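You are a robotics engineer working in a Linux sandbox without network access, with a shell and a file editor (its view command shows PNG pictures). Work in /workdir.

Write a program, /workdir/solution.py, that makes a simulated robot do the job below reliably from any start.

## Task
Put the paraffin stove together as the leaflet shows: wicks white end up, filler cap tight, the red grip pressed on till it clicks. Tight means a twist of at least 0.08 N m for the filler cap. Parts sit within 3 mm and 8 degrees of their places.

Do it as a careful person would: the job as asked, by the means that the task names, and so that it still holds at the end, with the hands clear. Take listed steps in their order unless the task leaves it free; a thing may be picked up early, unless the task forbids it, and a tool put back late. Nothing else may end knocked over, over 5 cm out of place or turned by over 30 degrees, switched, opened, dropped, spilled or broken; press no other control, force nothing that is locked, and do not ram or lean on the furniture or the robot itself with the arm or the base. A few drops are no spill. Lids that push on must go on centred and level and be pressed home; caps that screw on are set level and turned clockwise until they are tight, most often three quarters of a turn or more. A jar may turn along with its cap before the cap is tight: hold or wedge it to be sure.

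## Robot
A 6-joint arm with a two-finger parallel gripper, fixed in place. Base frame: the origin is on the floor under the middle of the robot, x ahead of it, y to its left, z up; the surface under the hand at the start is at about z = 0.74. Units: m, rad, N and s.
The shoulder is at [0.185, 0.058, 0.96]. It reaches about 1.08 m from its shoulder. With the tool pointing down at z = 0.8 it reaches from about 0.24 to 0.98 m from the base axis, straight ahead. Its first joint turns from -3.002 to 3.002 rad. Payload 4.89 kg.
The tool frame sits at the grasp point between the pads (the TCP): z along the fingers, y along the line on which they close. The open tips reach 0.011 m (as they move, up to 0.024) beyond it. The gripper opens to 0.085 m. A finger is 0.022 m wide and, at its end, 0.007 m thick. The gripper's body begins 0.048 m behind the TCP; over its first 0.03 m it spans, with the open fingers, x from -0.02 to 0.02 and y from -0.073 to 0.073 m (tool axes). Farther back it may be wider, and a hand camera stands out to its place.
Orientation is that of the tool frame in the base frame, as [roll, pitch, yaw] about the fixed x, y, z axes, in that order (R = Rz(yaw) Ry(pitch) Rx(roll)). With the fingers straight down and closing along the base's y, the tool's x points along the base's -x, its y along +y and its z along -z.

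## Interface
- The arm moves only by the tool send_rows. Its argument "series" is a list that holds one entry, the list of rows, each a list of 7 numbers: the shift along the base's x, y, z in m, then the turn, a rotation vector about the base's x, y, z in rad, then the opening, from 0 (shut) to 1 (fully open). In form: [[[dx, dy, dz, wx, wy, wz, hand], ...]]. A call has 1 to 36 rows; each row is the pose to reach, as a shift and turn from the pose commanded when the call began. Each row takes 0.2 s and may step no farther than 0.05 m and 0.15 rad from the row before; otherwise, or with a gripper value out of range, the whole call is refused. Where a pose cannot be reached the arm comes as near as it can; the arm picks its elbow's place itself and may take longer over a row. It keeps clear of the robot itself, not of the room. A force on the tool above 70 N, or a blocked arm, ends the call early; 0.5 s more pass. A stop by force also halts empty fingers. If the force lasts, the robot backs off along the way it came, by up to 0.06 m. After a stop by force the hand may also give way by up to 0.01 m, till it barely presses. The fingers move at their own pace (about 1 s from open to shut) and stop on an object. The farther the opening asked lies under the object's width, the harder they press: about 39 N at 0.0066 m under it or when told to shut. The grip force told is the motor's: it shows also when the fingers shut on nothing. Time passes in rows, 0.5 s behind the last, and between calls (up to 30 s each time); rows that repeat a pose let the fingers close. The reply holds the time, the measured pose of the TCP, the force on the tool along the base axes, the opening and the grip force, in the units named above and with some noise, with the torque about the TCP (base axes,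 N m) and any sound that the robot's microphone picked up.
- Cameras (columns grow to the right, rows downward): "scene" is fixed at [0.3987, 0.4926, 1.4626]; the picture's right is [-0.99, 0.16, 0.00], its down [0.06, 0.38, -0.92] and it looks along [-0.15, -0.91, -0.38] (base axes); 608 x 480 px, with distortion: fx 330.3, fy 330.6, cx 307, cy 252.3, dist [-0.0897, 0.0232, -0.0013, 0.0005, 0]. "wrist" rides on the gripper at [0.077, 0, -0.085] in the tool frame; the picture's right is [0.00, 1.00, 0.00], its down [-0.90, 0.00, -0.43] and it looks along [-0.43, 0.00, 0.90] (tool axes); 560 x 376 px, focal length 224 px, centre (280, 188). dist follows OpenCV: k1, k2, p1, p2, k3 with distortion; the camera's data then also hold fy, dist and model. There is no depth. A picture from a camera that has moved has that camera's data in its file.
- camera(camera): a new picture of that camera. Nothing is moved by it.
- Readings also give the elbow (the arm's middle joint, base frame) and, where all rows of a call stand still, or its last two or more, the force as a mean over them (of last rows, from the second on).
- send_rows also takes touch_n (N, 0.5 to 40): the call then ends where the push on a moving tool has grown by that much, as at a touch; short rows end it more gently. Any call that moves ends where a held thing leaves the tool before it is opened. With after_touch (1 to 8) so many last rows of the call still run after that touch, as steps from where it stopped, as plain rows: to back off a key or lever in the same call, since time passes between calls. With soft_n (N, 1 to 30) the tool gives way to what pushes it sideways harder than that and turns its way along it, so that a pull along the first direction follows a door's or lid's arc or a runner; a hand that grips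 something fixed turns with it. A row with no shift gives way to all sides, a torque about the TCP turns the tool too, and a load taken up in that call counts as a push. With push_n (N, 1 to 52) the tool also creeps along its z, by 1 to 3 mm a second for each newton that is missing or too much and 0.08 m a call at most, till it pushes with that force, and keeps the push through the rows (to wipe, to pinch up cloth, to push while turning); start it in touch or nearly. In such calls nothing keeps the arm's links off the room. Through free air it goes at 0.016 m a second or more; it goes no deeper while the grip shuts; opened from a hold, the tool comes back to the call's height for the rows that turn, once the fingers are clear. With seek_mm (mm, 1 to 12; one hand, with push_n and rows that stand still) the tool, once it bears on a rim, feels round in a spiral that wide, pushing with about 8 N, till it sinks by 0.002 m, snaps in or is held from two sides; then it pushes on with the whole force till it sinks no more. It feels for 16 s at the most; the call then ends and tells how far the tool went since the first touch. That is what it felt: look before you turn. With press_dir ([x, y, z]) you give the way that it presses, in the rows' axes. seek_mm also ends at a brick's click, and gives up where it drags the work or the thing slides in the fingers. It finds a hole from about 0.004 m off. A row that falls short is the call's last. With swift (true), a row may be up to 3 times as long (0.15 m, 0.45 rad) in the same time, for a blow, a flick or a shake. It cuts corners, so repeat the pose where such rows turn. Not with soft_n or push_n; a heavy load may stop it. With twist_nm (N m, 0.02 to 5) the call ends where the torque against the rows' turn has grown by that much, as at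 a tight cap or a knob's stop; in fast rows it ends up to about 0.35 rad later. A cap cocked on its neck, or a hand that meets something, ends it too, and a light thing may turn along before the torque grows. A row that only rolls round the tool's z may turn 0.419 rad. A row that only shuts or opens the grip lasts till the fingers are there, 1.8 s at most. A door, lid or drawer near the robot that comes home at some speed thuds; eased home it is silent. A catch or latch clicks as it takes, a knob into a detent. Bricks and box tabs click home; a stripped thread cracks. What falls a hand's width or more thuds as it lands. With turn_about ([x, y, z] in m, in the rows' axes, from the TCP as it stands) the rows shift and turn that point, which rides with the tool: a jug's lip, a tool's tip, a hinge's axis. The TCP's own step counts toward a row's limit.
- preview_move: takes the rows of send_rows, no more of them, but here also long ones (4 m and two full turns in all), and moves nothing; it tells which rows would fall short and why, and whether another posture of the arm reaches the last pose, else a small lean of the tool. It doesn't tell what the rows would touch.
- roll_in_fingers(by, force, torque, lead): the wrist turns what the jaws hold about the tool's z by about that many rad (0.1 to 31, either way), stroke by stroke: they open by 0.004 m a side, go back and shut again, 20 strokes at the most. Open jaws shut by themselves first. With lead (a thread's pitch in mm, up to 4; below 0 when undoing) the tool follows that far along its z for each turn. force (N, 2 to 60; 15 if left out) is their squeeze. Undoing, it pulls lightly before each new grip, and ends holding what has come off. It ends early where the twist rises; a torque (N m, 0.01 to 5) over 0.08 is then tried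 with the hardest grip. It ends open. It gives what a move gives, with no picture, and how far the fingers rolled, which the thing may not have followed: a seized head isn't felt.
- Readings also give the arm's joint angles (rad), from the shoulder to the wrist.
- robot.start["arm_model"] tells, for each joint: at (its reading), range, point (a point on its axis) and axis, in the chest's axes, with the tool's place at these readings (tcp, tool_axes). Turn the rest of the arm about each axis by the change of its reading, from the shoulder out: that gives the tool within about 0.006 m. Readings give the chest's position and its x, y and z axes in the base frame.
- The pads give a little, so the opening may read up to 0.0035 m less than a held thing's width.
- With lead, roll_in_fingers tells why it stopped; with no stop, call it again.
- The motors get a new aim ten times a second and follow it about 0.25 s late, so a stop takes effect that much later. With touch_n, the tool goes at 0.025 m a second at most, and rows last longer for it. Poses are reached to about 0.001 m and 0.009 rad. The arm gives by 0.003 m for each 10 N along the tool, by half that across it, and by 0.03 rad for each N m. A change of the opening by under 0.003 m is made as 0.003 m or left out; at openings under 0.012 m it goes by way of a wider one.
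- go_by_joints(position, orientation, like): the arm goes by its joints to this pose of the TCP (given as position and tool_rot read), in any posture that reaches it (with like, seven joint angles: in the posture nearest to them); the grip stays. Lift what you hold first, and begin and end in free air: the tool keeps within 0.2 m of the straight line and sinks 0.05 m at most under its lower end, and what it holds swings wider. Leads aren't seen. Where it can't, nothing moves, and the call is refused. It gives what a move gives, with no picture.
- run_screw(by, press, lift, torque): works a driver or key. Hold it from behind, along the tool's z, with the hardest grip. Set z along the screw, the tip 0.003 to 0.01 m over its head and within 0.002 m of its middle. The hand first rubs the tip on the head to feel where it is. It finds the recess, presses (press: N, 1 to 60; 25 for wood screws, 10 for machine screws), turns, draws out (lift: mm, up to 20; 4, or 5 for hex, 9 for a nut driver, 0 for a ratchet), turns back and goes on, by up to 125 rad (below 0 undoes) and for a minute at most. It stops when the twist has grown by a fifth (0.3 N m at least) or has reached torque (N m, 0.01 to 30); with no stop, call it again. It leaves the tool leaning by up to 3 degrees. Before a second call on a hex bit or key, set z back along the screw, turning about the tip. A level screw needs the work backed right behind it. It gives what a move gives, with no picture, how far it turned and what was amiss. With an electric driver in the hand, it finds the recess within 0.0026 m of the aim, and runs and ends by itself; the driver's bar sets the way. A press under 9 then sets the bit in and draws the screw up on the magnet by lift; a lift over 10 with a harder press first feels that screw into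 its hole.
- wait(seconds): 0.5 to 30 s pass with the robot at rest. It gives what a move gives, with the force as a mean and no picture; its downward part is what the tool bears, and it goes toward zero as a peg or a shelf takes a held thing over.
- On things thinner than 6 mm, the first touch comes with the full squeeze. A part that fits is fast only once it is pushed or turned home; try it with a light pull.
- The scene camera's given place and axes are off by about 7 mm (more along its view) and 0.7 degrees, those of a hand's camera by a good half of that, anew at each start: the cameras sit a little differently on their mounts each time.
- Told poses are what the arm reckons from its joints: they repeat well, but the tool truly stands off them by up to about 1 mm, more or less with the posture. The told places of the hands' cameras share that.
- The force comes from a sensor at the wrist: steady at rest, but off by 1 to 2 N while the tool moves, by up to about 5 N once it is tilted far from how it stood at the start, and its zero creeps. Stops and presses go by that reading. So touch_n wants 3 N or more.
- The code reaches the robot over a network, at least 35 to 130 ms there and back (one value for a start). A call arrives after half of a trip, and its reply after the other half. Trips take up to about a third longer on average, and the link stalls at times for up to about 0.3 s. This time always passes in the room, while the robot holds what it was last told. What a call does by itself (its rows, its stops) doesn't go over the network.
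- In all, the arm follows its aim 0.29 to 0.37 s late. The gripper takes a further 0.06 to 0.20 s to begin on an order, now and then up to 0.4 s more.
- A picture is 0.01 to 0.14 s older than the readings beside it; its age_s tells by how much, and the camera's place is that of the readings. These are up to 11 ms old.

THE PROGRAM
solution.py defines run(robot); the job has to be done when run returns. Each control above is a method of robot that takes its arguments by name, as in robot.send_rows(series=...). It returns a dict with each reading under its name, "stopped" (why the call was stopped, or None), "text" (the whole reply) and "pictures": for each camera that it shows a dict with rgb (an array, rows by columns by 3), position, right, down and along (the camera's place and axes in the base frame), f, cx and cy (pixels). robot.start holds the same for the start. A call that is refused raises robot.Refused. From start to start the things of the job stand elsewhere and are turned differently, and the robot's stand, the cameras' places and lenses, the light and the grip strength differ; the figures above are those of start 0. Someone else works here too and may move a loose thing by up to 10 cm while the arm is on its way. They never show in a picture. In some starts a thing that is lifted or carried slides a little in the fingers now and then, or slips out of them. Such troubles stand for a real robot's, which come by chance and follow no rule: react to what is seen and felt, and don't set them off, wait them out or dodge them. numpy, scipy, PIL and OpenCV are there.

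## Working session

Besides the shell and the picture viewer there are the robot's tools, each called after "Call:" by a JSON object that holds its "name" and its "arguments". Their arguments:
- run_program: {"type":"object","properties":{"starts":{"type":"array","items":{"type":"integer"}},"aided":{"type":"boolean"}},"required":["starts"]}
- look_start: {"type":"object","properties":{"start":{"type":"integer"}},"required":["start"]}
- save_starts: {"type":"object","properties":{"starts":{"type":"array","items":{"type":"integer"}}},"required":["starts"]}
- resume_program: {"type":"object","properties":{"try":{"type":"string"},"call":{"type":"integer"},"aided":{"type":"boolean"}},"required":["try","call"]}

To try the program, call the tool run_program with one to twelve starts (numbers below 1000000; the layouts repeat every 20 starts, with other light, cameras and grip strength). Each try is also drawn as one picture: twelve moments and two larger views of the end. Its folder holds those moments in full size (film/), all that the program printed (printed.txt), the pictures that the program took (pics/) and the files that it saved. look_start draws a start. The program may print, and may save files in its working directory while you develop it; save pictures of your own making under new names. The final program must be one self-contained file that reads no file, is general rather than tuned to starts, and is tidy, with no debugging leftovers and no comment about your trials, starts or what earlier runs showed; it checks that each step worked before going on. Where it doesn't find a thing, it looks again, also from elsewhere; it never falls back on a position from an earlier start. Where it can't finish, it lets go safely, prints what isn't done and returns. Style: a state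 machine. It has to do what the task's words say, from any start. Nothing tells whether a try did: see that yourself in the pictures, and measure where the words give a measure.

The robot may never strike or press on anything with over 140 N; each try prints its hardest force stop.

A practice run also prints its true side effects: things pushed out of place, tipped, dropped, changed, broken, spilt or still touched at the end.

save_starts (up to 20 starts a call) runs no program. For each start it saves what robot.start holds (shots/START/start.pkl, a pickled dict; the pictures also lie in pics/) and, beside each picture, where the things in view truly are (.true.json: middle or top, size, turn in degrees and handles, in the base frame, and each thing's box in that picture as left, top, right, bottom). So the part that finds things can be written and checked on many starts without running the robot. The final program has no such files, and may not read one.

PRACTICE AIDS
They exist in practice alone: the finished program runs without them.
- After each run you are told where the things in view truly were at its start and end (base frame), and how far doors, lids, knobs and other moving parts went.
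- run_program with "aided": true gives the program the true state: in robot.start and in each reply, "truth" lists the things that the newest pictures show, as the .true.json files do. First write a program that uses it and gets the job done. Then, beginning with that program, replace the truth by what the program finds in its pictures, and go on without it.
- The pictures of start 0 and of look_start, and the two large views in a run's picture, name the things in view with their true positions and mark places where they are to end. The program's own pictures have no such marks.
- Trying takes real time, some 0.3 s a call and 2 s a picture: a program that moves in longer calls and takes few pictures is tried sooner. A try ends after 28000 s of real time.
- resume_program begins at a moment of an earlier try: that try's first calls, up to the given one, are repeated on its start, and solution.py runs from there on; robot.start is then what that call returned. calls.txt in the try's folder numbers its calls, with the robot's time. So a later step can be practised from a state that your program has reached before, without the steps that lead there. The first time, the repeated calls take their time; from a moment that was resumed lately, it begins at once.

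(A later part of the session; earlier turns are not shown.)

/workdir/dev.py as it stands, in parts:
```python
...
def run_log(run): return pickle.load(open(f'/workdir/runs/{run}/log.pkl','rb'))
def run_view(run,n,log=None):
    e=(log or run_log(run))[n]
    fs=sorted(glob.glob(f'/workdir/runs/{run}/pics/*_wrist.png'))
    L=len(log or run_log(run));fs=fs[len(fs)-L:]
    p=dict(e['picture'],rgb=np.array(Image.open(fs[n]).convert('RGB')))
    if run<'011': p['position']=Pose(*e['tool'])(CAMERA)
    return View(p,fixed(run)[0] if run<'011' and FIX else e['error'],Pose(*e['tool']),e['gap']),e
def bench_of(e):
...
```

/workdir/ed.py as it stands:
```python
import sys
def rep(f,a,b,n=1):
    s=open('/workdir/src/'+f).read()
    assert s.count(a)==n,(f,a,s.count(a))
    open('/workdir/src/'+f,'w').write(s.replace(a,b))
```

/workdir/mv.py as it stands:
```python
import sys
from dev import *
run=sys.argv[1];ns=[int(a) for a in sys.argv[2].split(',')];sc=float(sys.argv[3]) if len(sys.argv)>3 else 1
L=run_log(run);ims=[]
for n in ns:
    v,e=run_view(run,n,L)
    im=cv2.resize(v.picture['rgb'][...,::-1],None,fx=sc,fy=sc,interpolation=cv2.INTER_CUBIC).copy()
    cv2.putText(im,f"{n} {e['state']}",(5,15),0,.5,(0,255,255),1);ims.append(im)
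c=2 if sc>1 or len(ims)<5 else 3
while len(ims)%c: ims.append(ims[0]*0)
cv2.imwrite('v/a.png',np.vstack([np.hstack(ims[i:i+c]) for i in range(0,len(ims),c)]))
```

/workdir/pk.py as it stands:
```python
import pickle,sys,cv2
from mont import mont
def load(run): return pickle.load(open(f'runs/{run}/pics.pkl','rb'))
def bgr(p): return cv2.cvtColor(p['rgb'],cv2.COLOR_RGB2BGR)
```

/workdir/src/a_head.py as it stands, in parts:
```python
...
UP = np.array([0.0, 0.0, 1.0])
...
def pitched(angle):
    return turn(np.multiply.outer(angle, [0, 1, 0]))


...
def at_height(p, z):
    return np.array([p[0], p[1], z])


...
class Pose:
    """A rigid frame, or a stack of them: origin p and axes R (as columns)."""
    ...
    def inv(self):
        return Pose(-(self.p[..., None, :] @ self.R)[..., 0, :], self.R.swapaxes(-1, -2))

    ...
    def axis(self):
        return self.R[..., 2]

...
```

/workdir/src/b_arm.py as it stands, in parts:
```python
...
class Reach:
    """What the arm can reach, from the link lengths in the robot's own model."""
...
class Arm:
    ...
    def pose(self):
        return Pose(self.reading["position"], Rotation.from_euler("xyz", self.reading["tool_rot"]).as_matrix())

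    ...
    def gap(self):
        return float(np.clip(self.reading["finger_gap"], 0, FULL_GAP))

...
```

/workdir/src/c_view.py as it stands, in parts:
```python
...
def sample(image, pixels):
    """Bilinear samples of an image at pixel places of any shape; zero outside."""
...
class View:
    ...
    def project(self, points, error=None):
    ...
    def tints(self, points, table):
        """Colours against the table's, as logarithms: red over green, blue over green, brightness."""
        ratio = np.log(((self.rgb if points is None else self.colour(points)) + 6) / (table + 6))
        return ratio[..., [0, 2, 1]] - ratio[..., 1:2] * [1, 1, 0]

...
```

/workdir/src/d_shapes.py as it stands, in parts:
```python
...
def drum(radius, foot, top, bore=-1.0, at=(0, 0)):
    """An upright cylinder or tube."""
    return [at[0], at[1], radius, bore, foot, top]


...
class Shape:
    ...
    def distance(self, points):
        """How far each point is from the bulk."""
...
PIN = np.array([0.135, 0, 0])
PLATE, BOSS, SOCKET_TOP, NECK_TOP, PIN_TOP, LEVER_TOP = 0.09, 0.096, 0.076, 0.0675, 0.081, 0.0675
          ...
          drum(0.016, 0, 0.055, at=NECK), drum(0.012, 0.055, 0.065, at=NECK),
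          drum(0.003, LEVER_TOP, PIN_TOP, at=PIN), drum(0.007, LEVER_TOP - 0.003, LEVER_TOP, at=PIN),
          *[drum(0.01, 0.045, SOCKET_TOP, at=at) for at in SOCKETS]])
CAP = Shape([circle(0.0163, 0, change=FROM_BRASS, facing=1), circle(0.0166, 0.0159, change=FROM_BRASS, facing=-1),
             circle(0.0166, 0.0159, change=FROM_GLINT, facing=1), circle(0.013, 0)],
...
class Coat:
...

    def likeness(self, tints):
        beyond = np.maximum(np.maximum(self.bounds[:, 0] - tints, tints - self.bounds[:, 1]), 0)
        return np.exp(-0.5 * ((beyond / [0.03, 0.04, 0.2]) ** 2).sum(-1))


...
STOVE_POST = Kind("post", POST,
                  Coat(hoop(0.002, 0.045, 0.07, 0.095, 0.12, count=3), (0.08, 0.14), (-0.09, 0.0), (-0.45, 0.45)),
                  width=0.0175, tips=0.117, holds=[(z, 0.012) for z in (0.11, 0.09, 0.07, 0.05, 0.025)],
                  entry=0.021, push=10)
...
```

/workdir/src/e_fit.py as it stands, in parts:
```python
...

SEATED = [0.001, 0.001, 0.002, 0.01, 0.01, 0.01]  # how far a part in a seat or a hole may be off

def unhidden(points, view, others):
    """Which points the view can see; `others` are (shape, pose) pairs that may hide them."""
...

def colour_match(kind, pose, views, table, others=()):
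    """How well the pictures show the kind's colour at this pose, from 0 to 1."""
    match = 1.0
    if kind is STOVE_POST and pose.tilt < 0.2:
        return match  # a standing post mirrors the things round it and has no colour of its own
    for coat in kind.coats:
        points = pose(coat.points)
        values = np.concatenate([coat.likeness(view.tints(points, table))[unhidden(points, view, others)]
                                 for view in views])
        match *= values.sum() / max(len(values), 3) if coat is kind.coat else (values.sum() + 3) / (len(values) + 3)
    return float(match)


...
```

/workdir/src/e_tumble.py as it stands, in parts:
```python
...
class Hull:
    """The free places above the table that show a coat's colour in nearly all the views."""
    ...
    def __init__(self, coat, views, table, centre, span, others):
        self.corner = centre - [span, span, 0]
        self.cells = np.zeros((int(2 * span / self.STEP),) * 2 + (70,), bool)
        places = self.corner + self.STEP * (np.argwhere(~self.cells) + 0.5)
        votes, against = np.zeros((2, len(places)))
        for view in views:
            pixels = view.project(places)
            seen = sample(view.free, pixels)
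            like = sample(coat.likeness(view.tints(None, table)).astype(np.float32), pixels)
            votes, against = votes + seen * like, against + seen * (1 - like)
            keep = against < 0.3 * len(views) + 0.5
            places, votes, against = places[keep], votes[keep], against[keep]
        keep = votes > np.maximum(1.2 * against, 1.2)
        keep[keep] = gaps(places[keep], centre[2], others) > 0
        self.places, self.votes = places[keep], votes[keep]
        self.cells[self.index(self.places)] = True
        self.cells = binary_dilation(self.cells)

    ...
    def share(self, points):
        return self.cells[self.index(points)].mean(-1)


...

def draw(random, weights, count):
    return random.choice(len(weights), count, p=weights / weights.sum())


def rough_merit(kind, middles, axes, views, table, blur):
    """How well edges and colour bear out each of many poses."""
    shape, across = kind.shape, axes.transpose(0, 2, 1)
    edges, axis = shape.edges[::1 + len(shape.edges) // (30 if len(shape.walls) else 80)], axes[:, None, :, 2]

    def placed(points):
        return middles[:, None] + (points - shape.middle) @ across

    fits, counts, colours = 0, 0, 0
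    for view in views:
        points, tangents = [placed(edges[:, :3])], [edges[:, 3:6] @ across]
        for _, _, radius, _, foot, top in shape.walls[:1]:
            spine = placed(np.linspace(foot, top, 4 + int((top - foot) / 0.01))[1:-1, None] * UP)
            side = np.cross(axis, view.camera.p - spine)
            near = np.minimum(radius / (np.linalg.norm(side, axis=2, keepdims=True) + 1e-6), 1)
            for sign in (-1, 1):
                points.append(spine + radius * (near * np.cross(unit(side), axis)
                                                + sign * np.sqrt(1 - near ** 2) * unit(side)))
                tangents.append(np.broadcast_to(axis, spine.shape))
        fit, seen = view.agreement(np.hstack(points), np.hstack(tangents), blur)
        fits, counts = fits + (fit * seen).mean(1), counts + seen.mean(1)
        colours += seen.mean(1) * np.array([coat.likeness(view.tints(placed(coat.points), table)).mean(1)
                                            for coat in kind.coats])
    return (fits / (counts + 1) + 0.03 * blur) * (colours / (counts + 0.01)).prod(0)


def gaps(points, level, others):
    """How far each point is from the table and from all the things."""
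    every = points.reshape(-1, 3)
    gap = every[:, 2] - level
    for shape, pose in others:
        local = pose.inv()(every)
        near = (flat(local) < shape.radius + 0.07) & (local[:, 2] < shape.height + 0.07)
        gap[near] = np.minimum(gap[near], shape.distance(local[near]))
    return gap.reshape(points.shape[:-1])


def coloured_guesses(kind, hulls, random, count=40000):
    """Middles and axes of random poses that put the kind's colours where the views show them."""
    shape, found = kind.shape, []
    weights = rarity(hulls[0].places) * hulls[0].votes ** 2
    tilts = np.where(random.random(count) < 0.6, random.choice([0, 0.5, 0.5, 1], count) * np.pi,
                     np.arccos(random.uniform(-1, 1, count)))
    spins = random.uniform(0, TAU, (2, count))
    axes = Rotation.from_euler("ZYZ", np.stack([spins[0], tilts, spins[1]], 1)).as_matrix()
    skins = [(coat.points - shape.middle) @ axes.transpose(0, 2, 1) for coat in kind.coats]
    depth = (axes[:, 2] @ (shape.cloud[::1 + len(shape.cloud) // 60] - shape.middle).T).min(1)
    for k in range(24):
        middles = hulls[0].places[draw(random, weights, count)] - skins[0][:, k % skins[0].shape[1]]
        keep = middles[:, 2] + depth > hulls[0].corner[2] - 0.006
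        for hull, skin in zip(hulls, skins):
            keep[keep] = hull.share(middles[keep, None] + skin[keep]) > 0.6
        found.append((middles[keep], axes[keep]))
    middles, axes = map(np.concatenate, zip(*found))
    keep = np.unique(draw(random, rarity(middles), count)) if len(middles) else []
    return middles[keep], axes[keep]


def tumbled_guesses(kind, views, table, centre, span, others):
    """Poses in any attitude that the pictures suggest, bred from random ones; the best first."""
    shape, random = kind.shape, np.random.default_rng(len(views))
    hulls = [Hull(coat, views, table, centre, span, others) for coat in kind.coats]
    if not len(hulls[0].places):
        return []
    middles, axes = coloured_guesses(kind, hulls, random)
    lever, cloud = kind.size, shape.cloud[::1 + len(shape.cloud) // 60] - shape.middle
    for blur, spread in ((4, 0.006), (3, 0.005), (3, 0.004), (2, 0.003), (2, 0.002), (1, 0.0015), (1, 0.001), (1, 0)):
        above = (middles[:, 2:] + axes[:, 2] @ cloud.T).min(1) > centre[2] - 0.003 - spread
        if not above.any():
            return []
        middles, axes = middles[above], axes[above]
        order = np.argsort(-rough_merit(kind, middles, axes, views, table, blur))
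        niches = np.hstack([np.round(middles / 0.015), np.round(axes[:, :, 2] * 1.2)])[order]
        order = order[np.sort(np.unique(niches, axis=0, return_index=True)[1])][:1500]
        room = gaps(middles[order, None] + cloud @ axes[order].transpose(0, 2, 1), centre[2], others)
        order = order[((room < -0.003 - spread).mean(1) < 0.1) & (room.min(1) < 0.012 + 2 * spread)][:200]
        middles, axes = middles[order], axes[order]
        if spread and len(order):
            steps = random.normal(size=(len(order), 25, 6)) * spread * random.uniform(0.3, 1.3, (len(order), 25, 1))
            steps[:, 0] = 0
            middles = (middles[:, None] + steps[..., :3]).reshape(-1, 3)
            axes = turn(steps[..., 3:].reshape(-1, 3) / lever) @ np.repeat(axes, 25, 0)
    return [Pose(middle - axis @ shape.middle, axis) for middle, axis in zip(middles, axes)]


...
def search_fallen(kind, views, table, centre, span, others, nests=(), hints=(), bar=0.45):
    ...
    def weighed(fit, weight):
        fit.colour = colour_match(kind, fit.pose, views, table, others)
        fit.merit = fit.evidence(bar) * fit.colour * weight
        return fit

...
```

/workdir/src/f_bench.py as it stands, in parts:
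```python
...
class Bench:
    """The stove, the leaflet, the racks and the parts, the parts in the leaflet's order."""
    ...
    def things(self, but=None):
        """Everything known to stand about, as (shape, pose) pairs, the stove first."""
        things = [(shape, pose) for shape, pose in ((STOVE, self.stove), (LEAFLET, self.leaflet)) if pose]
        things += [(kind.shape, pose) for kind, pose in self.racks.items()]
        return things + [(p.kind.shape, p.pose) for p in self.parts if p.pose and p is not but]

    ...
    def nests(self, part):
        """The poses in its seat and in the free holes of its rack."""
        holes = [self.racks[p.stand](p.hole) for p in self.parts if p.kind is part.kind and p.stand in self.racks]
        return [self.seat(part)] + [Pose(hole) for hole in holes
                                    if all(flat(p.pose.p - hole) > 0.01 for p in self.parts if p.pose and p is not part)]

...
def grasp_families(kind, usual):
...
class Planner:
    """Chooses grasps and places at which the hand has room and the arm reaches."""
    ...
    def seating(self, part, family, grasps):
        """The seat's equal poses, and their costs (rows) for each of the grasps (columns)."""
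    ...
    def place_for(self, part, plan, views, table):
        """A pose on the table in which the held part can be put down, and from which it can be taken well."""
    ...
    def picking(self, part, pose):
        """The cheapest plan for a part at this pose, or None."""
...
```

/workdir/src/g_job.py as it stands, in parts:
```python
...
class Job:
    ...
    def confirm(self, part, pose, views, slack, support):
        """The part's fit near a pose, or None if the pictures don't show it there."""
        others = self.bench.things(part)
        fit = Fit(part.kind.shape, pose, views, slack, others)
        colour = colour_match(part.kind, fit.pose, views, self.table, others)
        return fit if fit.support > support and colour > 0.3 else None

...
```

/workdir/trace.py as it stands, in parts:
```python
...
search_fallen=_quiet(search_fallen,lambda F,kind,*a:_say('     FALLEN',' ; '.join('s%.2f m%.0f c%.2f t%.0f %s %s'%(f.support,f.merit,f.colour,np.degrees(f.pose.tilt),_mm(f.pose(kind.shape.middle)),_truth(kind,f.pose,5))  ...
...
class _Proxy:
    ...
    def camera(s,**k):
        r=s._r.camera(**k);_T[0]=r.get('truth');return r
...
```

View /workdir/v/a.png

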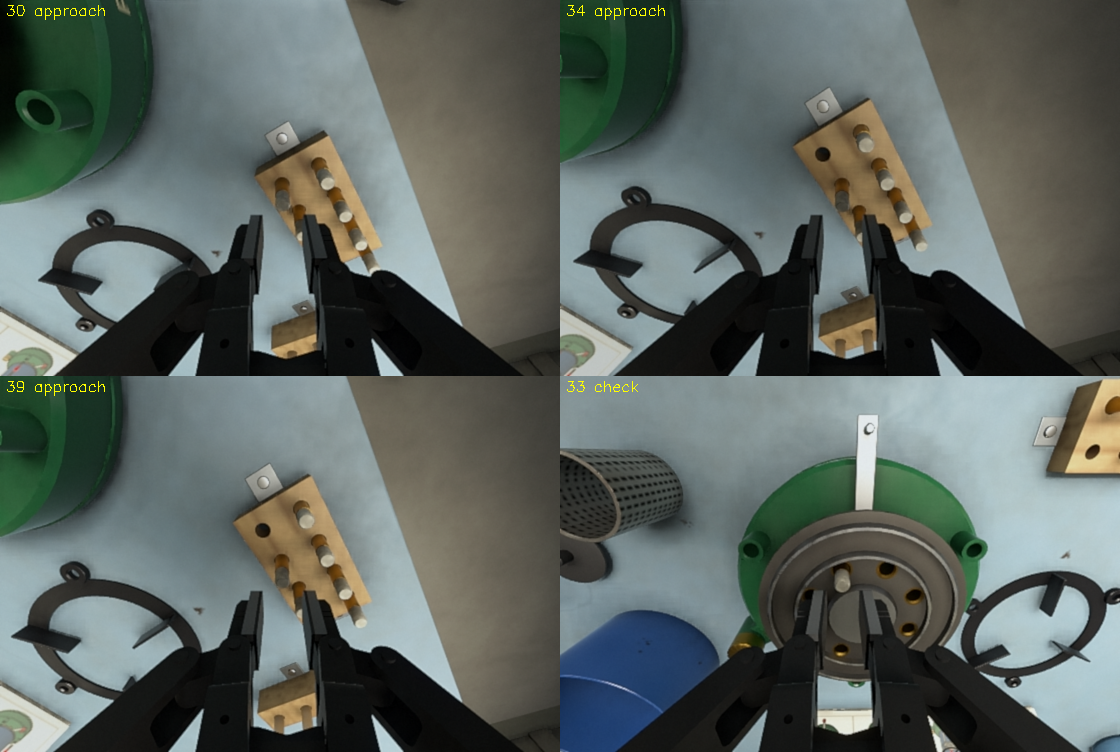

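```bash
cd /workdir && for s in 56 58 66 59; do ls runs/013_start$s/pics | grep -c wrist.png; python3 -c "
import pickle;print(len(pickle.load(open('runs/013_start$s/log.pkl','rb'))))"; done | tr '\n' ' '; ls runs/013_start66/pics | grep wrist.png | sed -n '1p;2p;150p;$p' | tr '\n' ' '; cat > t40.py <<'E'
import resource,os
os.environ['OMP_NUM_THREADS']=os.environ['OPENBLAS_NUM_THREADS']='1'
from dev import *
def rss(): return resource.getrusage(resource.RUSAGE_SELF).ru_maxrss//1024
run='013_start65';L=run_log(run);print(rss())
e=L[118];b=bench_of(e);V=[run_view(run,n,L)[0] for n in range(114,119)];part=b.parts[16];print(rss())
t=time.time();H=Hull(STOVE_POST.coat,V,e['table'],np.array([.75,-.4,b.level]),.35,b.things());print('hull',rss(),len(H.places),time.time()-t)
m,a=coloured_guesses(STOVE_POST,[H],np.random.default_rng(0));print('guess',rss(),len(m),time.time()-t)
F=search_fallen(part.kind,V,e['table'],np.array([.75,-.4,b.level]),.35,b.things());print('all',rss(),time.time()-t)
P=Planner(b,Reach(pickle.load(open('shots/5/start.pkl','rb'))));part.pose=Pose([.6,-.35,.747],pitched(np.pi/2))
p=P.picking(part,part.pose);print('plan',rss(),time.time()-t)
P.place_for(part,p,V,e['table']);print('place',rss(),time.time()-t)
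E
python3 t40.py
cat > t41.py <<'E'
import pickle,glob,numpy as np,sys
# where the things truly were while a part was hunted
for run,i in [a.split(':') for a in sys.argv[1:]]:
    L=pickle.load(open(f'runs/{run}/log.pkl','rb'));i=int(i);w='wick' if 2<=i<10 else 'post' if 14<=i<17 else ''
    S={}
    for e in L:
        if e['part']==i and e['state'] in('hunt','inspect'):
            T=e['truth'];T=T['things'] if isinstance(T,dict) else T
            for t in T:
                c=np.array(t['centre'])
                if w in t['name'] and (t.get('tilt') or not any(abs(c[2]-z)<.003 for z in(.77,.824,.816,.871))):
                    l=e['stove'][1].T@(c-e['stove'][0]);S.setdefault((t['name'],tuple((l*1000).round()),t.get('tilt')),[]).append(e['n'])
    print(run,i,[(k[0],[int(x) for x in k[1]],k[2],v[0],len(v)) for k,v in S.items()])
E
python3 t41.py 013_start56:16 013_start58:5 013_start58:16 013_start59:4 013_start66:14 013_start67:5 013_start67:16 013_start56:6
```

```text
271 270 287 286 291 290 178 177 000_wrist.png 004_wrist.png 604_wrist.png 999_wrist.png 102
141
hull 461 28620 1.125751256942749
guess 461 28813 1.8669497966766357
all 569 25.766805410385132
plan 569 25.96402335166931
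013_start56 16 [('stove post', [78, -198, 8], 89, 205, 9), ('stove post', [76, -199, 8], 89, 214, 51)]
013_start58 5 []
013_start58 16 [('stove post', [64, 18, 160], 37, 147, 104)]
013_start59 4 []
013_start66 14 [('stove post', [-3, -254, 9], 89, 135, 9), ('stove post', [98, 241, 9], 89, 144, 13), ('stove post', [19, 261, 9], 89, 157, 27), ('stove post', [-61, 280, 9], 89, 184, 49), ('stove post', [-80, 321, 9], 89, 233, 4), ('stove post', [-100, 380, 9], 89, 237, 4), ('stove post', [-99, 381, 9], 89, 241, 36)]
013_start67 5 []
013_start67 16 [('stove post', [451, -43, -732], 89, 171, 56)]
013_start56 6 [('stove wick', [45, -197, 6], 90, 99, 9), ('stove wick', [161, 240, 5], 90, 108, 4), ('stove wick', [161, 260, 5], 90, 112, 16), ('stove wick', [160, 261, 5], 90, 116, 4), ('stove wick', [162, 261, 6], 90, 128, 9), ('stove wick', [160, 260, 5], 90, 137, 4)]Traceback (most recent call last):
  File "/workdir/t40.py", line 12, in <module>
    P.place_for(part,p,V,e['table']);print('place',rss(),time.time()-t)
    ~~~~~~~~~~~^^^^^^^^^^^^^^^^^^^^^
  File "/workdir/src/f_bench.py", line 250, in place_for
    poses, costs = self.laying(part.kind, plan.family, plan.grasp[None])
                                          ^^^^^^^^^^^
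AttributeError: 'NoneType' object has no attribute 'family'
```

```bash
cd /workdir && sed -i "s|fs=sorted(glob.glob(f'/workdir/runs/{run}/pics/\*_wrist.png'))|fs=sorted(glob.glob(f'/workdir/runs/{run}/pics/*_wrist.png'),key=lambda f:int(f.split('/')[-1].split('_')[0]))|" dev.py && cat > t42.py <<'E'
from dev import *
for run,i,n in (('013_start56',6,116),('013_start66',14,237)):
    L=run_log(run);e=L[n];b=bench_of(e);part=b.parts[i];P=Planner(b,Reach(pickle.load(open(f'shots/{int(run[9:])%20}/start.pkl','rb'))))
    print(run,b.leaflet and b.stove.inv()(b.leaflet.p),b.stove.p,[p.pose is not None and p.seated for p in b.parts])
    for fam in grasp_families(part.kind,False):
        if not fam.seats: continue
        S,c=P.seating(part,fam,fam.poses);c=c.min(0);lean=np.round(180-np.degrees(fam.poses.tilt))
        print({int(l):round(float(c[lean==l].min()),1) for l in np.unique(lean) if l<100})
E
python3 t42.py; for r in 58:5 67:5 59:4; do awk "/^hunt wick#${r#*:}/{f=1} f&&/FALLEN|fit WICK|colour/{print; n++} n>3{exit}" runs/013_start${r%:*}/trace.txt | cut -c1-260; done; python3 - <<'E'
import pickle,numpy as np
for run,i in (('013_start58',5),('013_start67',5)):
    L=pickle.load(open(f'/workdir/runs/{run}/log.pkl','rb'))
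    e=[e for e in L if e['part']==i and e['state']=='hunt'];S=set()
    for x in e:
        for t in x['truth']:
            if 'wick' in t['name']: S.add(tuple(int(a) for a in (x['stove'][1].T@(np.array(t['centre'])-x['stove'][0])*1000).round()))
    print(run,e[0]['n'],sorted(S))
E
```

```text
013_start56 [ 0.3247 -0.1448  0.    ] [ 0.6249 -0.4422  0.7397] [False, True, True, True, True, True, False, False, False, False, False, False, False, False, False, False, False, False]
{0: 0.0, 10: 0.1, 20: 0.2, 30: 0.4, 40: 0.9, 50: 1.4, 60: 1.9, 70: inf, 80: inf, 90: inf}
013_start66 [-0.2052  0.0804  0.    ] [ 0.6961 -0.4413  0.7389] [False, True, True, True, True, True, True, True, True, True, True, True, True, True, False, False, False, False]
{10: inf, 20: 0.2, 30: 2.3, 40: 4.3, 50: inf, 60: inf, 70: inf, 80: inf, 90: inf}
     FALLEN s0.56 m13 c0.90 t94 [886.8 -216.8 772.7] (true [-163.8 23.8 -2.7] t0) ; s0.66 m13 c0.67 t97 [846.9 -177.5 774.2] (true [-123.9 -15.5 -4.2] t0) ; s0.53 m3 c0.36 t57 [666.6 -257.3 778.6] (true [-6.6 0.3 -8.6] t0)
     FALLEN 
     FALLEN s0.59 m1 c0.32 t96 [841.7 -181.9 747.7] (true [-118.7 -11.1 22.3] t0) ; s0.56 m0 c0.66 t116 [754.8 -203.7 750.1] (true [-31.8 10.7 19.9] t0) ; s0.54 m0 c0.76 t115 [874.7 -164.4 767.6] (true [-151.7 -28.6 2.4] t0)
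     FALLEN s0.47 m1 c0.32 t91 [866.3 -167.1 776.9] (true [-143.3 -25.9 -6.9] t0) ; s0.56 m1 c0.35 t118 [996.9 69.0 755.3] (true [-273.9 -262.0 14.7] t0) ; s0.49 m0 c0.33 t96 [738.5 -217.4 762.9] (true [-15.5 24.4 7.1] t0)
     FALLEN s0.57 m12 c0.77 t122 [591.8 -264.5 764.7] (true [-2.8 7.5 5.3] t0) ; s0.55 m11 c0.85 t94 [816.1 -218.1 772.9] (true [-163.1 25.1 -2.9] t0) ; s0.56 m6 c0.65 t108 [762.7 -176.6 767.4] (true [-109.7 -16.4 2.6] t0)
     FALLEN s0.56 m0 c0.57 t126 [592.9 -263.4 764.2] (true [-3.9 6.4 5.8] t0)
     FALLEN 
     FALLEN 
     FALLEN s0.91 m32 c0.51 t0 [620.0 -273.7 768.4] (true [-0.0 0.7 1.6] t0) ; s0.52 m6 c0.93 t115 [633.4 -241.0 764.4] (true [7.6 -12.0 5.6] t0) ; s0.46 m0 c0.87 t61 [846.3 37.4 755.2] (true [-229.3 -266.4 14.8] t0)
     FALLEN 
     FALLEN s0.82 m27 c0.42 t0 [620.0 -273.7 768.6] (true [-0.0 0.7 1.4] t0)
     FALLEN 
013_start58 35 [(-17, 42, 85), (16, -93, 86), (17, 42, 85), (41, 18, 85), (156, -235, 31), (156, -205, 31), (157, -295, 31), (157, -265, 31)]
013_start67 45 [(-18, 41, 84), (16, 41, 84), (18, -98, 85), (40, 17, 84), (156, -205, 30), (157, -296, 30), (157, -265, 30), (157, -235, 30)]
```

```bash
cd /workdir && python3 mv.py 013_start56 205,206,207,208,209,210; awk '/^hunt post#16/{f=1} f&&/FALLEN/{print; n++} n>2{exit}' runs/013_start56/trace.txt | cut -c1-300
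```

```text
     FALLEN s0.52 m21 c1.00 t93 [717.8 -236.3 749.0] (true [-7.8 -9.7 -1.0] t89) ; s0.52 m11 c0.87 t90 [914.4 -491.0 747.2] (true [-215.4 -23.0 123.8] t0) ; s0.54 m7 c0.81 t67 [844.6 -533.8 774.3] (true [-145.6 19.8 96.7] t0)
     FALLEN 
     FALLEN 
```

View /workdir/v/a.png

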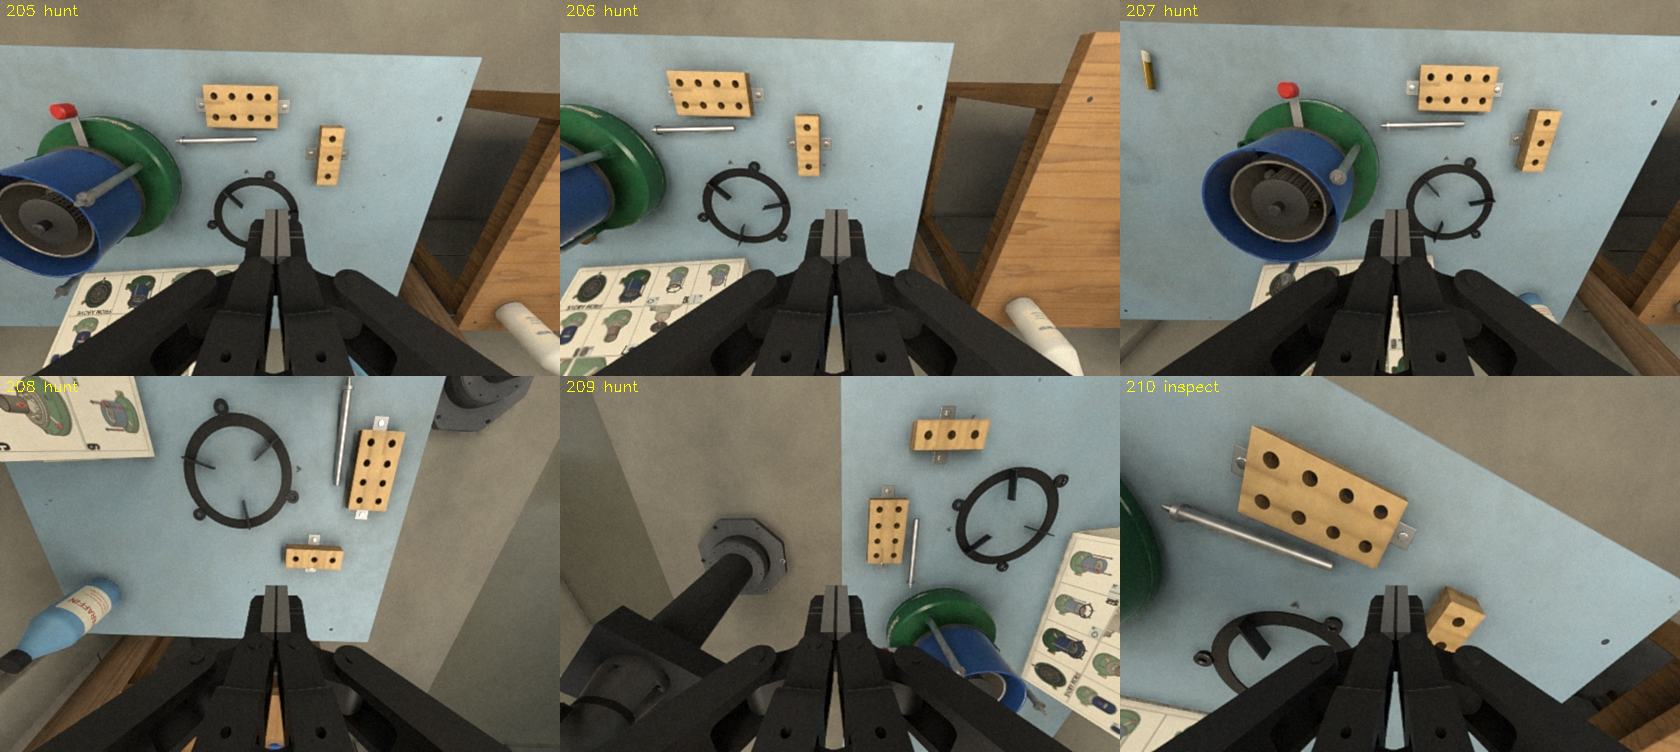

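```bash
cd /workdir && grep -E "pic|FALLEN|PLAN|PLACE|!!" runs/013_start57/trace.txt | awk '/DROP/{f=1} f' | head -34 | tr -s ' ' | tr '\n' ' ' | cut -c1-1300; echo; echo; grep -E "pic|FALLEN|PLAN|PLACE|!!" runs/013_start66/trace.txt | awk '/DROP/{f=1} f' | head -36 | tr -s ' ' | tr '\n' ' ' | cut -c1-1300
cat > cr.py <<'E'
import sys
from dev import *
# crops round a place: run:n,n,n:x,y,z ...
rows=[]
for a in sys.argv[1:]:
    run,ns,p=a.split(':');L=run_log(run);p=np.array(eval(p))/1000;ims=[]
    for n in eval(ns+','):
        v,e=run_view(run,n,L);c=v.project(p);r=int(0.032*224/np.linalg.norm(p-v.camera.p))
        im=cv2.resize(cv2.getRectSubPix(v.picture['rgb'][...,::-1].copy(),(2*r,2*r),tuple(map(float,c))),(280,280),interpolation=cv2.INTER_CUBIC)
        cv2.putText(im,str(n),(5,15),0,.5,(0,255,255),1);ims.append(im)
    rows.append(np.hstack(ims))
cv2.imwrite('v/a.png',np.vstack(rows))
E
```

```text
 !! Trouble('INDUCED DROP')  pic 10  pic 11  pic 12  pic 13  pic 14  FALLEN s0.83 m28 c1.00 t106 [265.9 -599.8 754.2]   pic 15  pic 16  pic 17  pic 18  FALLEN s0.71 m16 c1.00 t101 [265.7 -600.4 752.1]   PLAN cost 28.8 rescue aside slant 17 lean 110 tcp [-21.5 0.0 13.5]  !! Trouble('the fingers shut to 0.0259 m, which is not the red grip')  pic 19  pic 20  pic 21  pic 22  FALLEN s0.60 m5 c0.66 t176 [265.4 -599.4 757.7]   pic 23  pic 24  pic 25  pic 26  pic 27  FALLEN s0.62 m11 c1.00 t120 [279.0 -605.0 758.9] ; s0.59 m2 c0.40 t118 [272.0 -591.2 788.2]   pic 28  pic 29  pic 30  pic 31  FALLEN s0.69 m12 c0.99 t93 [269.0 -598.2 750.2]   PLAN cost 31.4 rescue aside slant 15 lean 90 tcp [-21.0 0.0 2.0]  !! Trouble('the fingers shut to 0.0265 m, which is not the red grip')  pic 32  pic 33 


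 !! Trouble('INDUCED DROP')  pic 7  pic 8  pic 9  pic 10  pic 11  FALLEN s0.87 m87 c0.92 t178 [514.4 -410.3 747.9] (true [0.6 -0.7 0.1] t180)  pic 12  pic 13  pic 14  pic 15  FALLEN s0.79 m62 c1.00 t177 [514.4 -410.9 748.0] (true [0.6 -0.1 -0.0] t180)  PLAN cost 23.3 rescue aside slant 43 lean 140 tcp [7.2 0.0 -11.3]  PLACE [399.1 -519.8 755.2] tilt 90 slant 50  pic 16  pic 17  pic 18  pic 19  FALLEN s0.80 m43 c1.00 t92 [398.0 -511.5 755.7] (true [0.0 -0.5 1.3] t88)  PLAN cost 17.4 rescue aside slant 52 lean 40 tcp [-7.2 0.0 27.3]  PLACE [498.1 -412.9 738.9] tilt 0 slant 40  pic 20  pic 21  pic 22  pic 23  FALLEN s0.79 m62 c1.00 t177 [498.5 -412.8 747.9] (true [0.5 -0.2 0.1] t180)  PLAN cost 23.3 rescue aside slant 43 lean 140 tcp [7.2 0.0 -11.3]  PLACE [399.1 -519.8 755.2] tilt 90 slant 50  pic 24  pic 25  pic 26  pic 27  FALLEN s0.82 m50 c1.00 t92 [398.4 -511.5 755.5] (true [0.6 -0.5 1.5] t88)  PLAN cost 17.4 rescue aside slant 52 lean 40 tcp [-7.2 0.0 27.3]  PLACE [498.1 -412.9 738.9] tilt 0 slant 40  pic 28 
```

```bash
cd /workdir && python3 cr.py 013_start57:15,16,17,18:266,-600,752 013_start66:12,13,14,15:514,-411,748 013_start66:16,17,18,19:398,-511,756; awk '/pic 19/{f=1} f{print; n++} n>17{exit}' runs/013_start66/trace.txt | cut -c1-140; awk '/pic 18/{f=1} f{print; n++} n>13{exit}' runs/013_start57/trace.txt | cut -c1-140
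```

```text
   pic 19
     fit ASSEMBLY sup 0.71 303 [0.4 -0.0 0.0 0.0 0.0 0.2] 
     fit ASSEMBLY sup 0.71 303 [0.5 -0.0 0.0 0.0 0.0 1.0] 
     FALLEN s0.80 m43 c1.00 t92 [398.0 -511.5 755.7] (true [0.0 -0.5 1.3] t88)
approach filler cap#0
     PLAN cost 17.4 rescue aside slant 52 lean 40 tcp [-7.2 0.0 27.3]
      t199.3 [399.6 -562.4 816.4] F [-0.7, -2.6, 1.8] gap 50.0 
take filler cap#0
      t201.2 [398.6 -562.6 786.4] F [-0.2, -2.5, 2.1] gap 50.0 
      t204.0 [398.2 -531.3 762.2] F [-0.4, -3.0, 2.2] gap 50.0 
      t205.6 [398.2 -531.4 762.2] F [-0.4, -3.0, 2.4] gap 34.0 
lift filler cap#0
      t206.9 [398.1 -531.4 777.4] F [-0.8, -2.3, 1.3] gap 34.0 
set_aside filler cap#0
     PLACE [498.1 -412.9 738.9] tilt 0 slant 40
      t214.0 [493.8 -407.5 796.8] F [1.9, -1.0, -0.5] gap 34.0 
      t216.8 [493.8 -407.7 767.4] F [1.7, -1.2, 0.7] gap 34.0 TOUCH
      t218.1 [493.8 -407.7 767.3] F [1.6, -1.4, -0.1] gap 50.0 
   pic 18
     fit ASSEMBLY sup 0.77 262 [0.3 0.0 0.0 0.0 0.0 -0.2] 
     fit ASSEMBLY sup 0.79 262 [0.4 -0.0 0.0 0.0 0.0 -3.4] 
     FALLEN s0.71 m16 c1.00 t101 [265.7 -600.4 752.1] 
approach red grip#1
     PLAN cost 28.8 rescue aside slant 17 lean 110 tcp [-21.5 0.0 13.5]
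      t230.9 [252.6 -607.2 840.4] F [-0.3, 2.3, -0.8] gap 38.0 
take red grip#1
      t232.9 [252.8 -607.8 810.3] F [-0.5, 1.8, -0.5] gap 38.0 
      t235.6 [263.9 -607.8 772.1] F [-0.2, 2.7, -0.5] gap 38.0 
      t241.4 [263.9 -608.2 773.4] F [0.6, 3.4, 2.4] gap 25.9 
  !! Trouble('the fingers shut to 0.0259 m, which is not the red grip')
recover red grip#1
      t242.6 [264.0 -608.1 772.3] F [0.3, 2.6, 0.2] gap 38.0 
```

View /workdir/v/a.png

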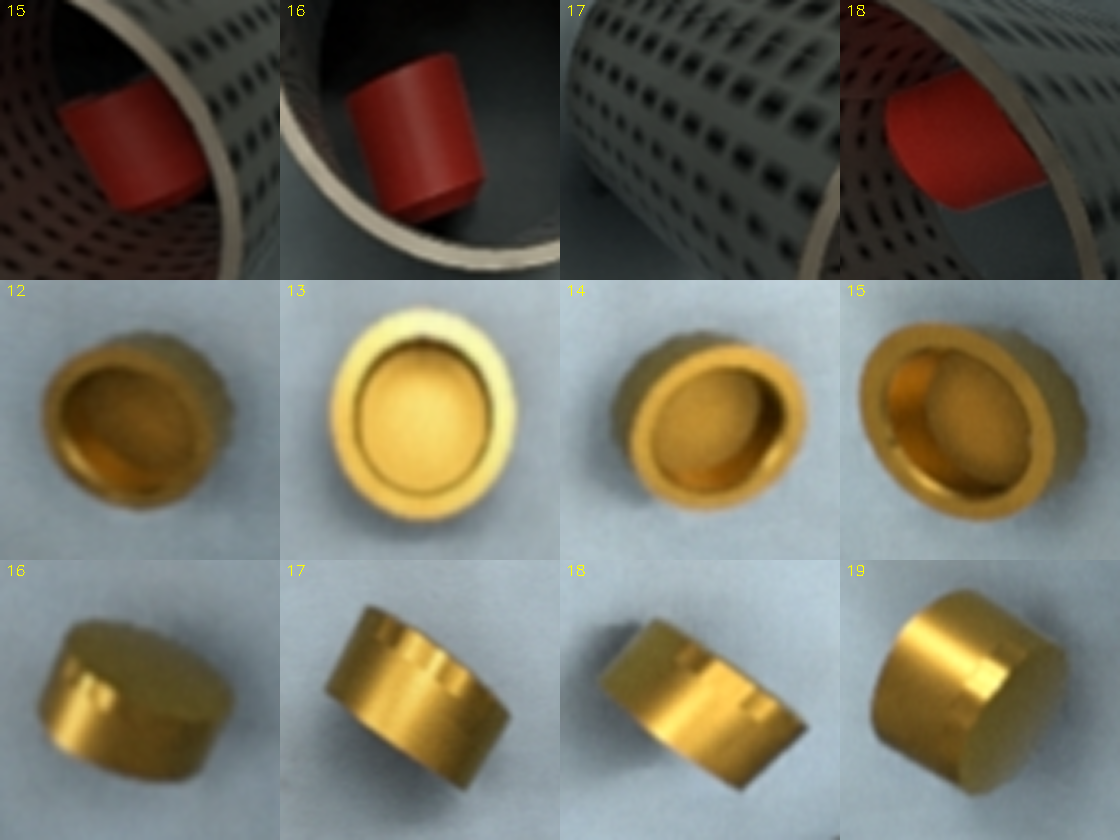

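```bash
cd /workdir && grep -B9 -A22 "met something" runs/013_start59/trace.txt | grep -v "fit ASS" | cut -c1-150 | head -30; python3 mv.py 013_start59 19,20,21,22 1
```

```text
     FALLEN s0.80 m43 c1.00 t0 [403.2 -484.9 752.3] 
approach red grip#1
     PLAN cost 6.9 usual direct slant 14 lean 14 tcp [-3.6 0.0 32.0]
      t227.8 [399.1 -484.4 814.9] F [-0.8, -1.3, 0.5] gap 37.6 
   pic 19
     fit GRIP sup 0.77 52 [0.1 -0.6 0.0 0.0 0.0 0.0] 
     colour 1.00
take red grip#1
      t229.2 [399.0 -484.6 811.0] F [0.0, 0.2, 0.5] gap 38.0 TOUCH
  !! Trouble('the hand met something on the way to the red grip')
recover red grip#1
      t231.1 [399.8 -484.3 850.8] F [0.4, -0.5, -1.0] gap 38.0 
inspect red grip#1
      t234.5 [485.0 -452.7 888.2] F [-0.5, -0.4, -0.3] gap 0.0 
   pic 20
      t237.1 [455.8 -559.8 889.7] F [-0.3, -1.1, -0.3] gap 0.0 
   pic 21
      t240.3 [345.6 -550.6 808.7] F [-0.4, -0.8, 0.0] gap 0.0 
   pic 22
      t245.8 [407.5 -385.4 810.7] F [0.0, -0.5, -0.4] gap 0.0 
   pic 23
     FALLEN s0.87 m49 c1.00 t1 [403.1 -485.0 752.2] 
approach red grip#1
     PLAN cost 3.1 rescue direct slant 10 lean 10 tcp [-11.5 0.0 26.3]
      t257.7 [385.6 -480.1 835.5] F [0.2, -0.4, -0.3] gap 38.0 
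take red grip#1
      t259.6 [385.6 -480.3 805.8] F [-0.1, -0.9, -0.5] gap 38.0 
      t262.5 [392.4 -482.1 766.1] F [-0.4, -0.6, -0.2] gap 38.0 
      t263.8 [392.4 -482.1 766.1] F [-0.5, -0.4, -0.4] gap 21.6 
lift red grip#1
```

View /workdir/v/a.png

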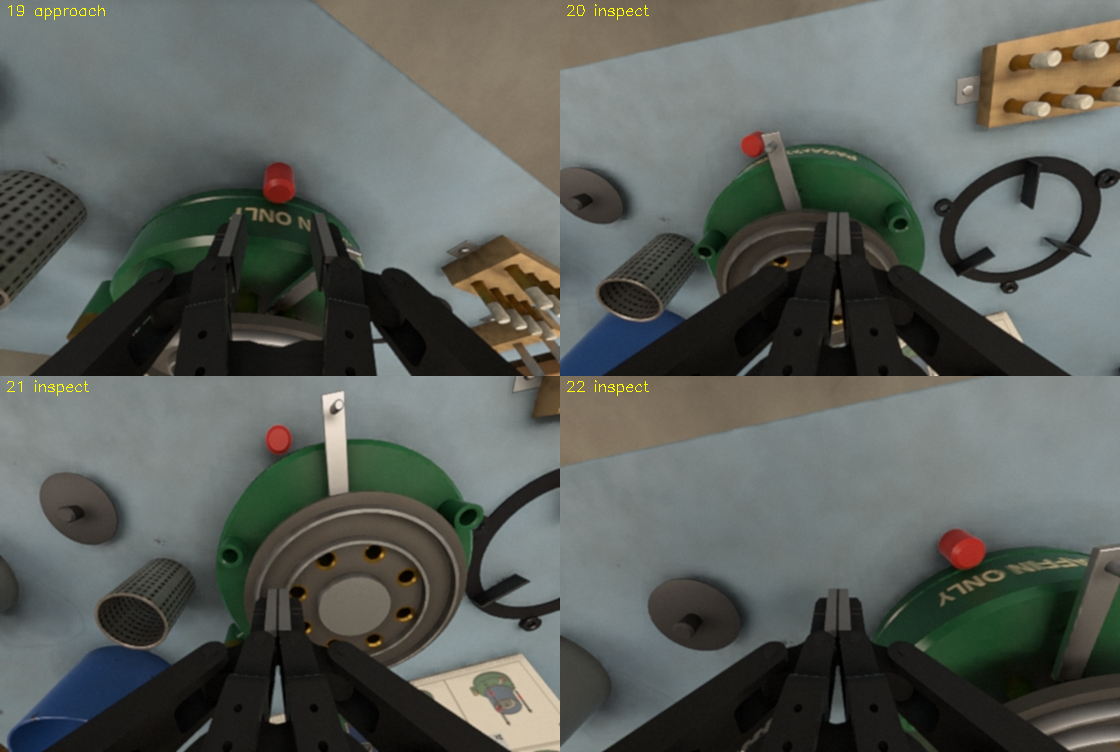

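```bash
cd /workdir && cat > eps.py <<'E'
import os,sys
os.environ['OMP_NUM_THREADS']=os.environ['OPENBLAS_NUM_THREADS']='1'
from dev import *
NAME={'filler cap':'filler cap','red grip':'lever grip','wick':'stove wick','small sleeve':'small pierced sleeve','large sleeve':'large pierced sleeve','flame spreader':'flame spreader','heat shield':'heat shield','post':'stove post','pot ring':'pot ring'}
def episodes(pat):
    """(run, part, wide view numbers or None, close view numbers or None, truth, tilt)"""
    out=[]
    for d in sorted(glob.glob('runs/'+pat)):
        run=d[5:];L=run_log(run);n=0
        while n<len(L):
            if L[n]['state'] not in('hunt','inspect'): n+=1;continue
            m=n
            while m<len(L) and L[m]['state'] in('hunt','inspect') and L[m]['part']==L[n]['part']: m+=1
            i=L[n]['part'];b=bench_of(L[n]);K=b.parts[i].kind
            known=[p.pose(K.shape.middle) for k,p in enumerate(b.parts) if p.pose and k!=i and p.kind is K]
            T=[t for e in L[n:min(m,n+10)] for t in e['truth'] or [] if t['name']==NAME[K.name] and all(np.linalg.norm(t['centre']-q)>.008 for q in known)]
            wide=[k for k in range(n,m) if L[k]['state']=='hunt'][:5];close=[k for k in range(n,m) if L[k]['state']=='inspect']
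            c=4 if run<'014' else 5
            out.append(dict(run=run,i=i,wide=wide if len(wide)==5 and wide[0]==n else None,close=close[:c] if len(close)>=c else None,true=np.array(T[0]['centre']) if T else None,tilt=T[0].get('tilt') if T else None,n=n))
            n=m
    return out
if __name__=='__main__':
    E=episodes(sys.argv[1]);pickle.dump(E,open('eps.pkl','wb'))
    import collections
    print(len(E),collections.Counter((Bench().parts[e['i']].kind.name,e['wide'] is not None,e['true'] is not None) for e in E))
E
python3 eps.py '01[23]*'; grep -n "def sample" -A8 src/c_view.py
```

```text
106 Counter({('wick', True, True): 28, ('post', True, True): 13, ('flame spreader', True, True): 11, ('filler cap', False, False): 9, ('red grip', True, False): 8, ('filler cap', True, False): 7, ('wick', False, True): 6, ('pot ring', True, True): 5, ('heat shield', True, True): 5, ('post', False, True): 4, ('small sleeve', True, True): 4, ('large sleeve', True, True): 3, ('red grip', False, False): 2, ('filler cap', True, True): 1})
10:def sample(image, pixels):
11-    """Bilinear samples of an image at pixel places of any shape; zero outside."""
12-    places = np.clip(pixels, -9, 9000).astype(np.float32).reshape(-1, 2)
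13-    count = len(places)
14-    grid = np.concatenate([places, np.zeros((-count % 512 + 512, 2), np.float32)]).reshape(-1, 512, 2)
15-    values = cv2.remap(image, grid, None, cv2.INTER_LINEAR)
16-    return values.reshape(-1, *image.shape[2:])[:count].reshape(*pixels.shape[:-1], *image.shape[2:])
17-
18-
```

```bash
cd /workdir && python3 - <<'E'
from ed import rep
rep('e_tumble.py','''        places = self.corner + self.STEP * (np.argwhere(~self.cells) + 0.5)
        votes, against = np.zeros((2, len(places)))
        for view in views:
            pixels = view.project(places)
            seen = sample(view.free, pixels)
            like = sample(coat.likeness(view.tints(None, table)).astype(np.float32), pixels)
            votes, against = votes + seen * like, against + seen * (1 - like)
            keep = against < 0.3 * len(views) + 0.5
            places, votes, against = places[keep], votes[keep], against[keep]
        keep = votes > np.maximum(1.2 * against, 1.2)
        keep[keep] = gaps(places[keep], centre[2], others) > 0
        self.places, self.votes = places[keep], votes[keep]
''','''        maps = [coat.likeness(view.tints(None, table)).astype(np.float32) for view in views]
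        layer, found = self.corner + self.STEP * (np.argwhere(~self.cells[..., :1]) + 0.5), []
        for rise in self.STEP * np.arange(self.cells.shape[2]):
            places = layer + UP * rise
            pixels = [view.project(places) for view in views]
            seen = np.array([sample(view.free, at) for view, at in zip(views, pixels)])
            votes = (seen * [sample(like, at) for like, at in zip(maps, pixels)]).sum(0)
            against = seen.sum(0) - votes
            keep = (against < 0.3 * len(views) + 0.5) & (votes > np.maximum(1.2 * against, 1.2))
            keep[keep] = gaps(places[keep], centre[2], others) > 0
            found.append((places[keep], votes[keep]))
        self.places, self.votes = map(np.concatenate, zip(*found))
''')
rep('e_tumble.py','''def draw(random''','''def in_batches(function, *arrays, size=2000):
    """The function over long arrays, a stretch at a time, to spare memory."""
    return np.concatenate([function(*(array[k:k + size] for array in arrays))
                           for k in range(0, max(len(arrays[0]), 1), size)])


def draw(random''')
rep('e_tumble.py','''        order = np.argsort(-rough_merit(kind, middles, axes, views, table, blur))''',
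'''        order = np.argsort(-in_batches(lambda *poses: rough_merit(kind, *poses, views, table, blur), middles, axes))''')
rep('e_tumble.py','''    return (fits / (counts + 1) + 0.03 * blur) * (colours / (counts + 0.01)).prod(0)''',
'''    colours /= counts + 0.01
    colours[1:] = np.maximum(colours[1:], 0.7 * (axes[:, 2, 2] > STANDING))
    return (fits / (counts + 1) + 0.03 * blur) * colours.prod(0)''')
rep('e_tumble.py','''        for hull, skin in zip(hulls, skins):
            keep[keep] = hull.share(middles[keep, None] + skin[keep]) > 0.6
''','''        for hull, skin in zip(hulls, skins):
            tested = keep & ((hull is hulls[0]) | (axes[:, 2, 2] < STANDING))
            keep[tested] = hull.share(middles[tested, None] + skin[tested]) > 0.6
''')
rep('e_tumble.py','''        gap[near] = np.minimum(gap[near], shape.distance(local[near]))''','''        gap[near] = np.minimum(gap[near], in_batches(shape.distance, local[near], size=10000))''')
rep('e_tumble.py','''        fit.colour = colour_match(kind, fit.pose, views, table, others)''','''        fit.colour = colour_match(kind, fit.pose, views, table, others, 0.3)''')
rep('e_fit.py','''def colour_match(kind, pose, views, table, others=()):
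    """How well the pictures show the kind's colour at this pose, from 0 to 1."""
    match = 1.0
    if kind is STOVE_POST and pose.tilt < 0.2:
        return match  # a standing post mirrors the things round it and has no colour of its own
    for coat in kind.coats:
        points = pose(coat.points)
        values = np.concatenate([coat.likeness(view.tints(points, table))[unhidden(points, view, others)]
                                 for view in views])
''','''def colour_match(kind, pose, views, table, others=(), shade=0.0):
    """How well the pictures show the kind's colour at this pose, from 0 to 1; it may be darker by `shade`."""
    match, standing = 1.0, pose.axis[2] > STANDING
    if standing and kind is STOVE_POST:
        return match  # a standing post mirrors the things round it and has no colour of its own
    for coat in kind.coats[:1] if standing else kind.coats:
        points = pose(coat.points)
        values = np.concatenate([coat.likeness(view.tints(points, table), shade)[unhidden(points, view, others)]
                                 for view in views])
''')
rep('e_fit.py','''SEATED = [''','''STANDING = 0.98  # the upward part of the axis of a thing that stands
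SEATED = [''')
rep('d_shapes.py','''    def likeness(self, tints):
        beyond = np.maximum(np.maximum(self.bounds[:, 0] - tints, tints - self.bounds[:, 1]), 0)''',
'''    def likeness(self, tints, shade=0.0):
        beyond = np.maximum(np.maximum(self.bounds[:, 0] - [0, 0, shade] - tints, tints - self.bounds[:, 1]), 0)''')
rep('g_job.py','''colour_match(part.kind, fit.pose, views, self.table, others)''','''colour_match(part.kind, fit.pose, views, self.table, others, 0.8)''')
rep('d_shapes.py','''          drum(0.003, LEVER_TOP, PIN_TOP, at=PIN), drum(0.007, LEVER_TOP - 0.003, LEVER_TOP, at=PIN),
''','''          drum(0.003, LEVER_TOP, PIN_TOP, at=PIN),
          *[drum(0.007, LEVER_TOP - 0.003, LEVER_TOP, at=PIN * share) for share in (0.7, 0.85, 1)],
''')
E
sed -i 's/^p=P.picking.*/p=None/; /^P.place_for/d' t40.py; python3 t40.py
cat > t43.py <<'E'
exec(open('/workdir/eps.py').read().split("if __name__")[0])
from multiprocessing import Pool
E=pickle.load(open(os.environ.get('EPS','eps.pkl'),'rb'))
def one(k):
    ep=E[k];run=ep['run'];L=run_log(run);s='%d %s#%d t%s'%(k,run[-2:],ep['i'],ep['tilt']);hints=[];res={}
    def tell(F,K):
        o=''
        for f in F[:2]:
            d=np.linalg.norm(f.pose(K.shape.middle)-ep['true'])*1000 if ep['true'] is not None else -1
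            o+=' [d%.0f t%.0f s%.2f m%.0f]'%(d,np.degrees(f.pose.tilt),f.support,f.merit)
        return o
    for key in('wide','close'):
        if not ep[key]: continue
        e=L[ep[key][0]];b=bench_of(e);part=b.parts[ep['i']];K=part.kind;clue=part.pose;part.pose=None;V=[run_view(run,n,L)[0] for n in ep[key]];t=time.time()
        if key=='wide':
            c=np.mean([v.tool.p for v in V[1:3]],0)
            F=search_fallen(K,V,e['table'],at_height(c,b.level),.35,b.things(),b.nests(part));hints=[f.pose for f in F[:1]]
        else:
            if ep['true'] is not None and np.linalg.norm(clue(K.shape.middle)-ep['true'])>.03: s+=' (elsewhere)';continue
            F=search_fallen(K,V,e['table'],at_height(clue(K.shape.middle),b.level),K.size+.07,b.things(),b.nests(part),hints or [clue],.55)
        s+=' '+key[0].upper()+tell(F,K);res[key]=[(f.pose.p,f.pose.R,f.support,f.merit) for f in F[:3]]
    return k,s,res
if __name__=='__main__':
    sel=[k for k,e in enumerate(E) if eval(sys.argv[1])]
    with Pool(2) as p:
        for k,s,res in p.imap(one,sel): print(s,flush=True)
E
time python3 t43.py "2<=e['i']<10 or 14<=e['i']<17" > o43.txt 2>&1; cat o43.txt
```

```text
102
141
hull 158 28601 0.7314128875732422
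guess 199 28752 1.4230120182037354
all 260 23.08971118927002
Still running in the background as job /tmp/bash_jobs.1000/aaa4d1e5c593 (pid 16709).
```

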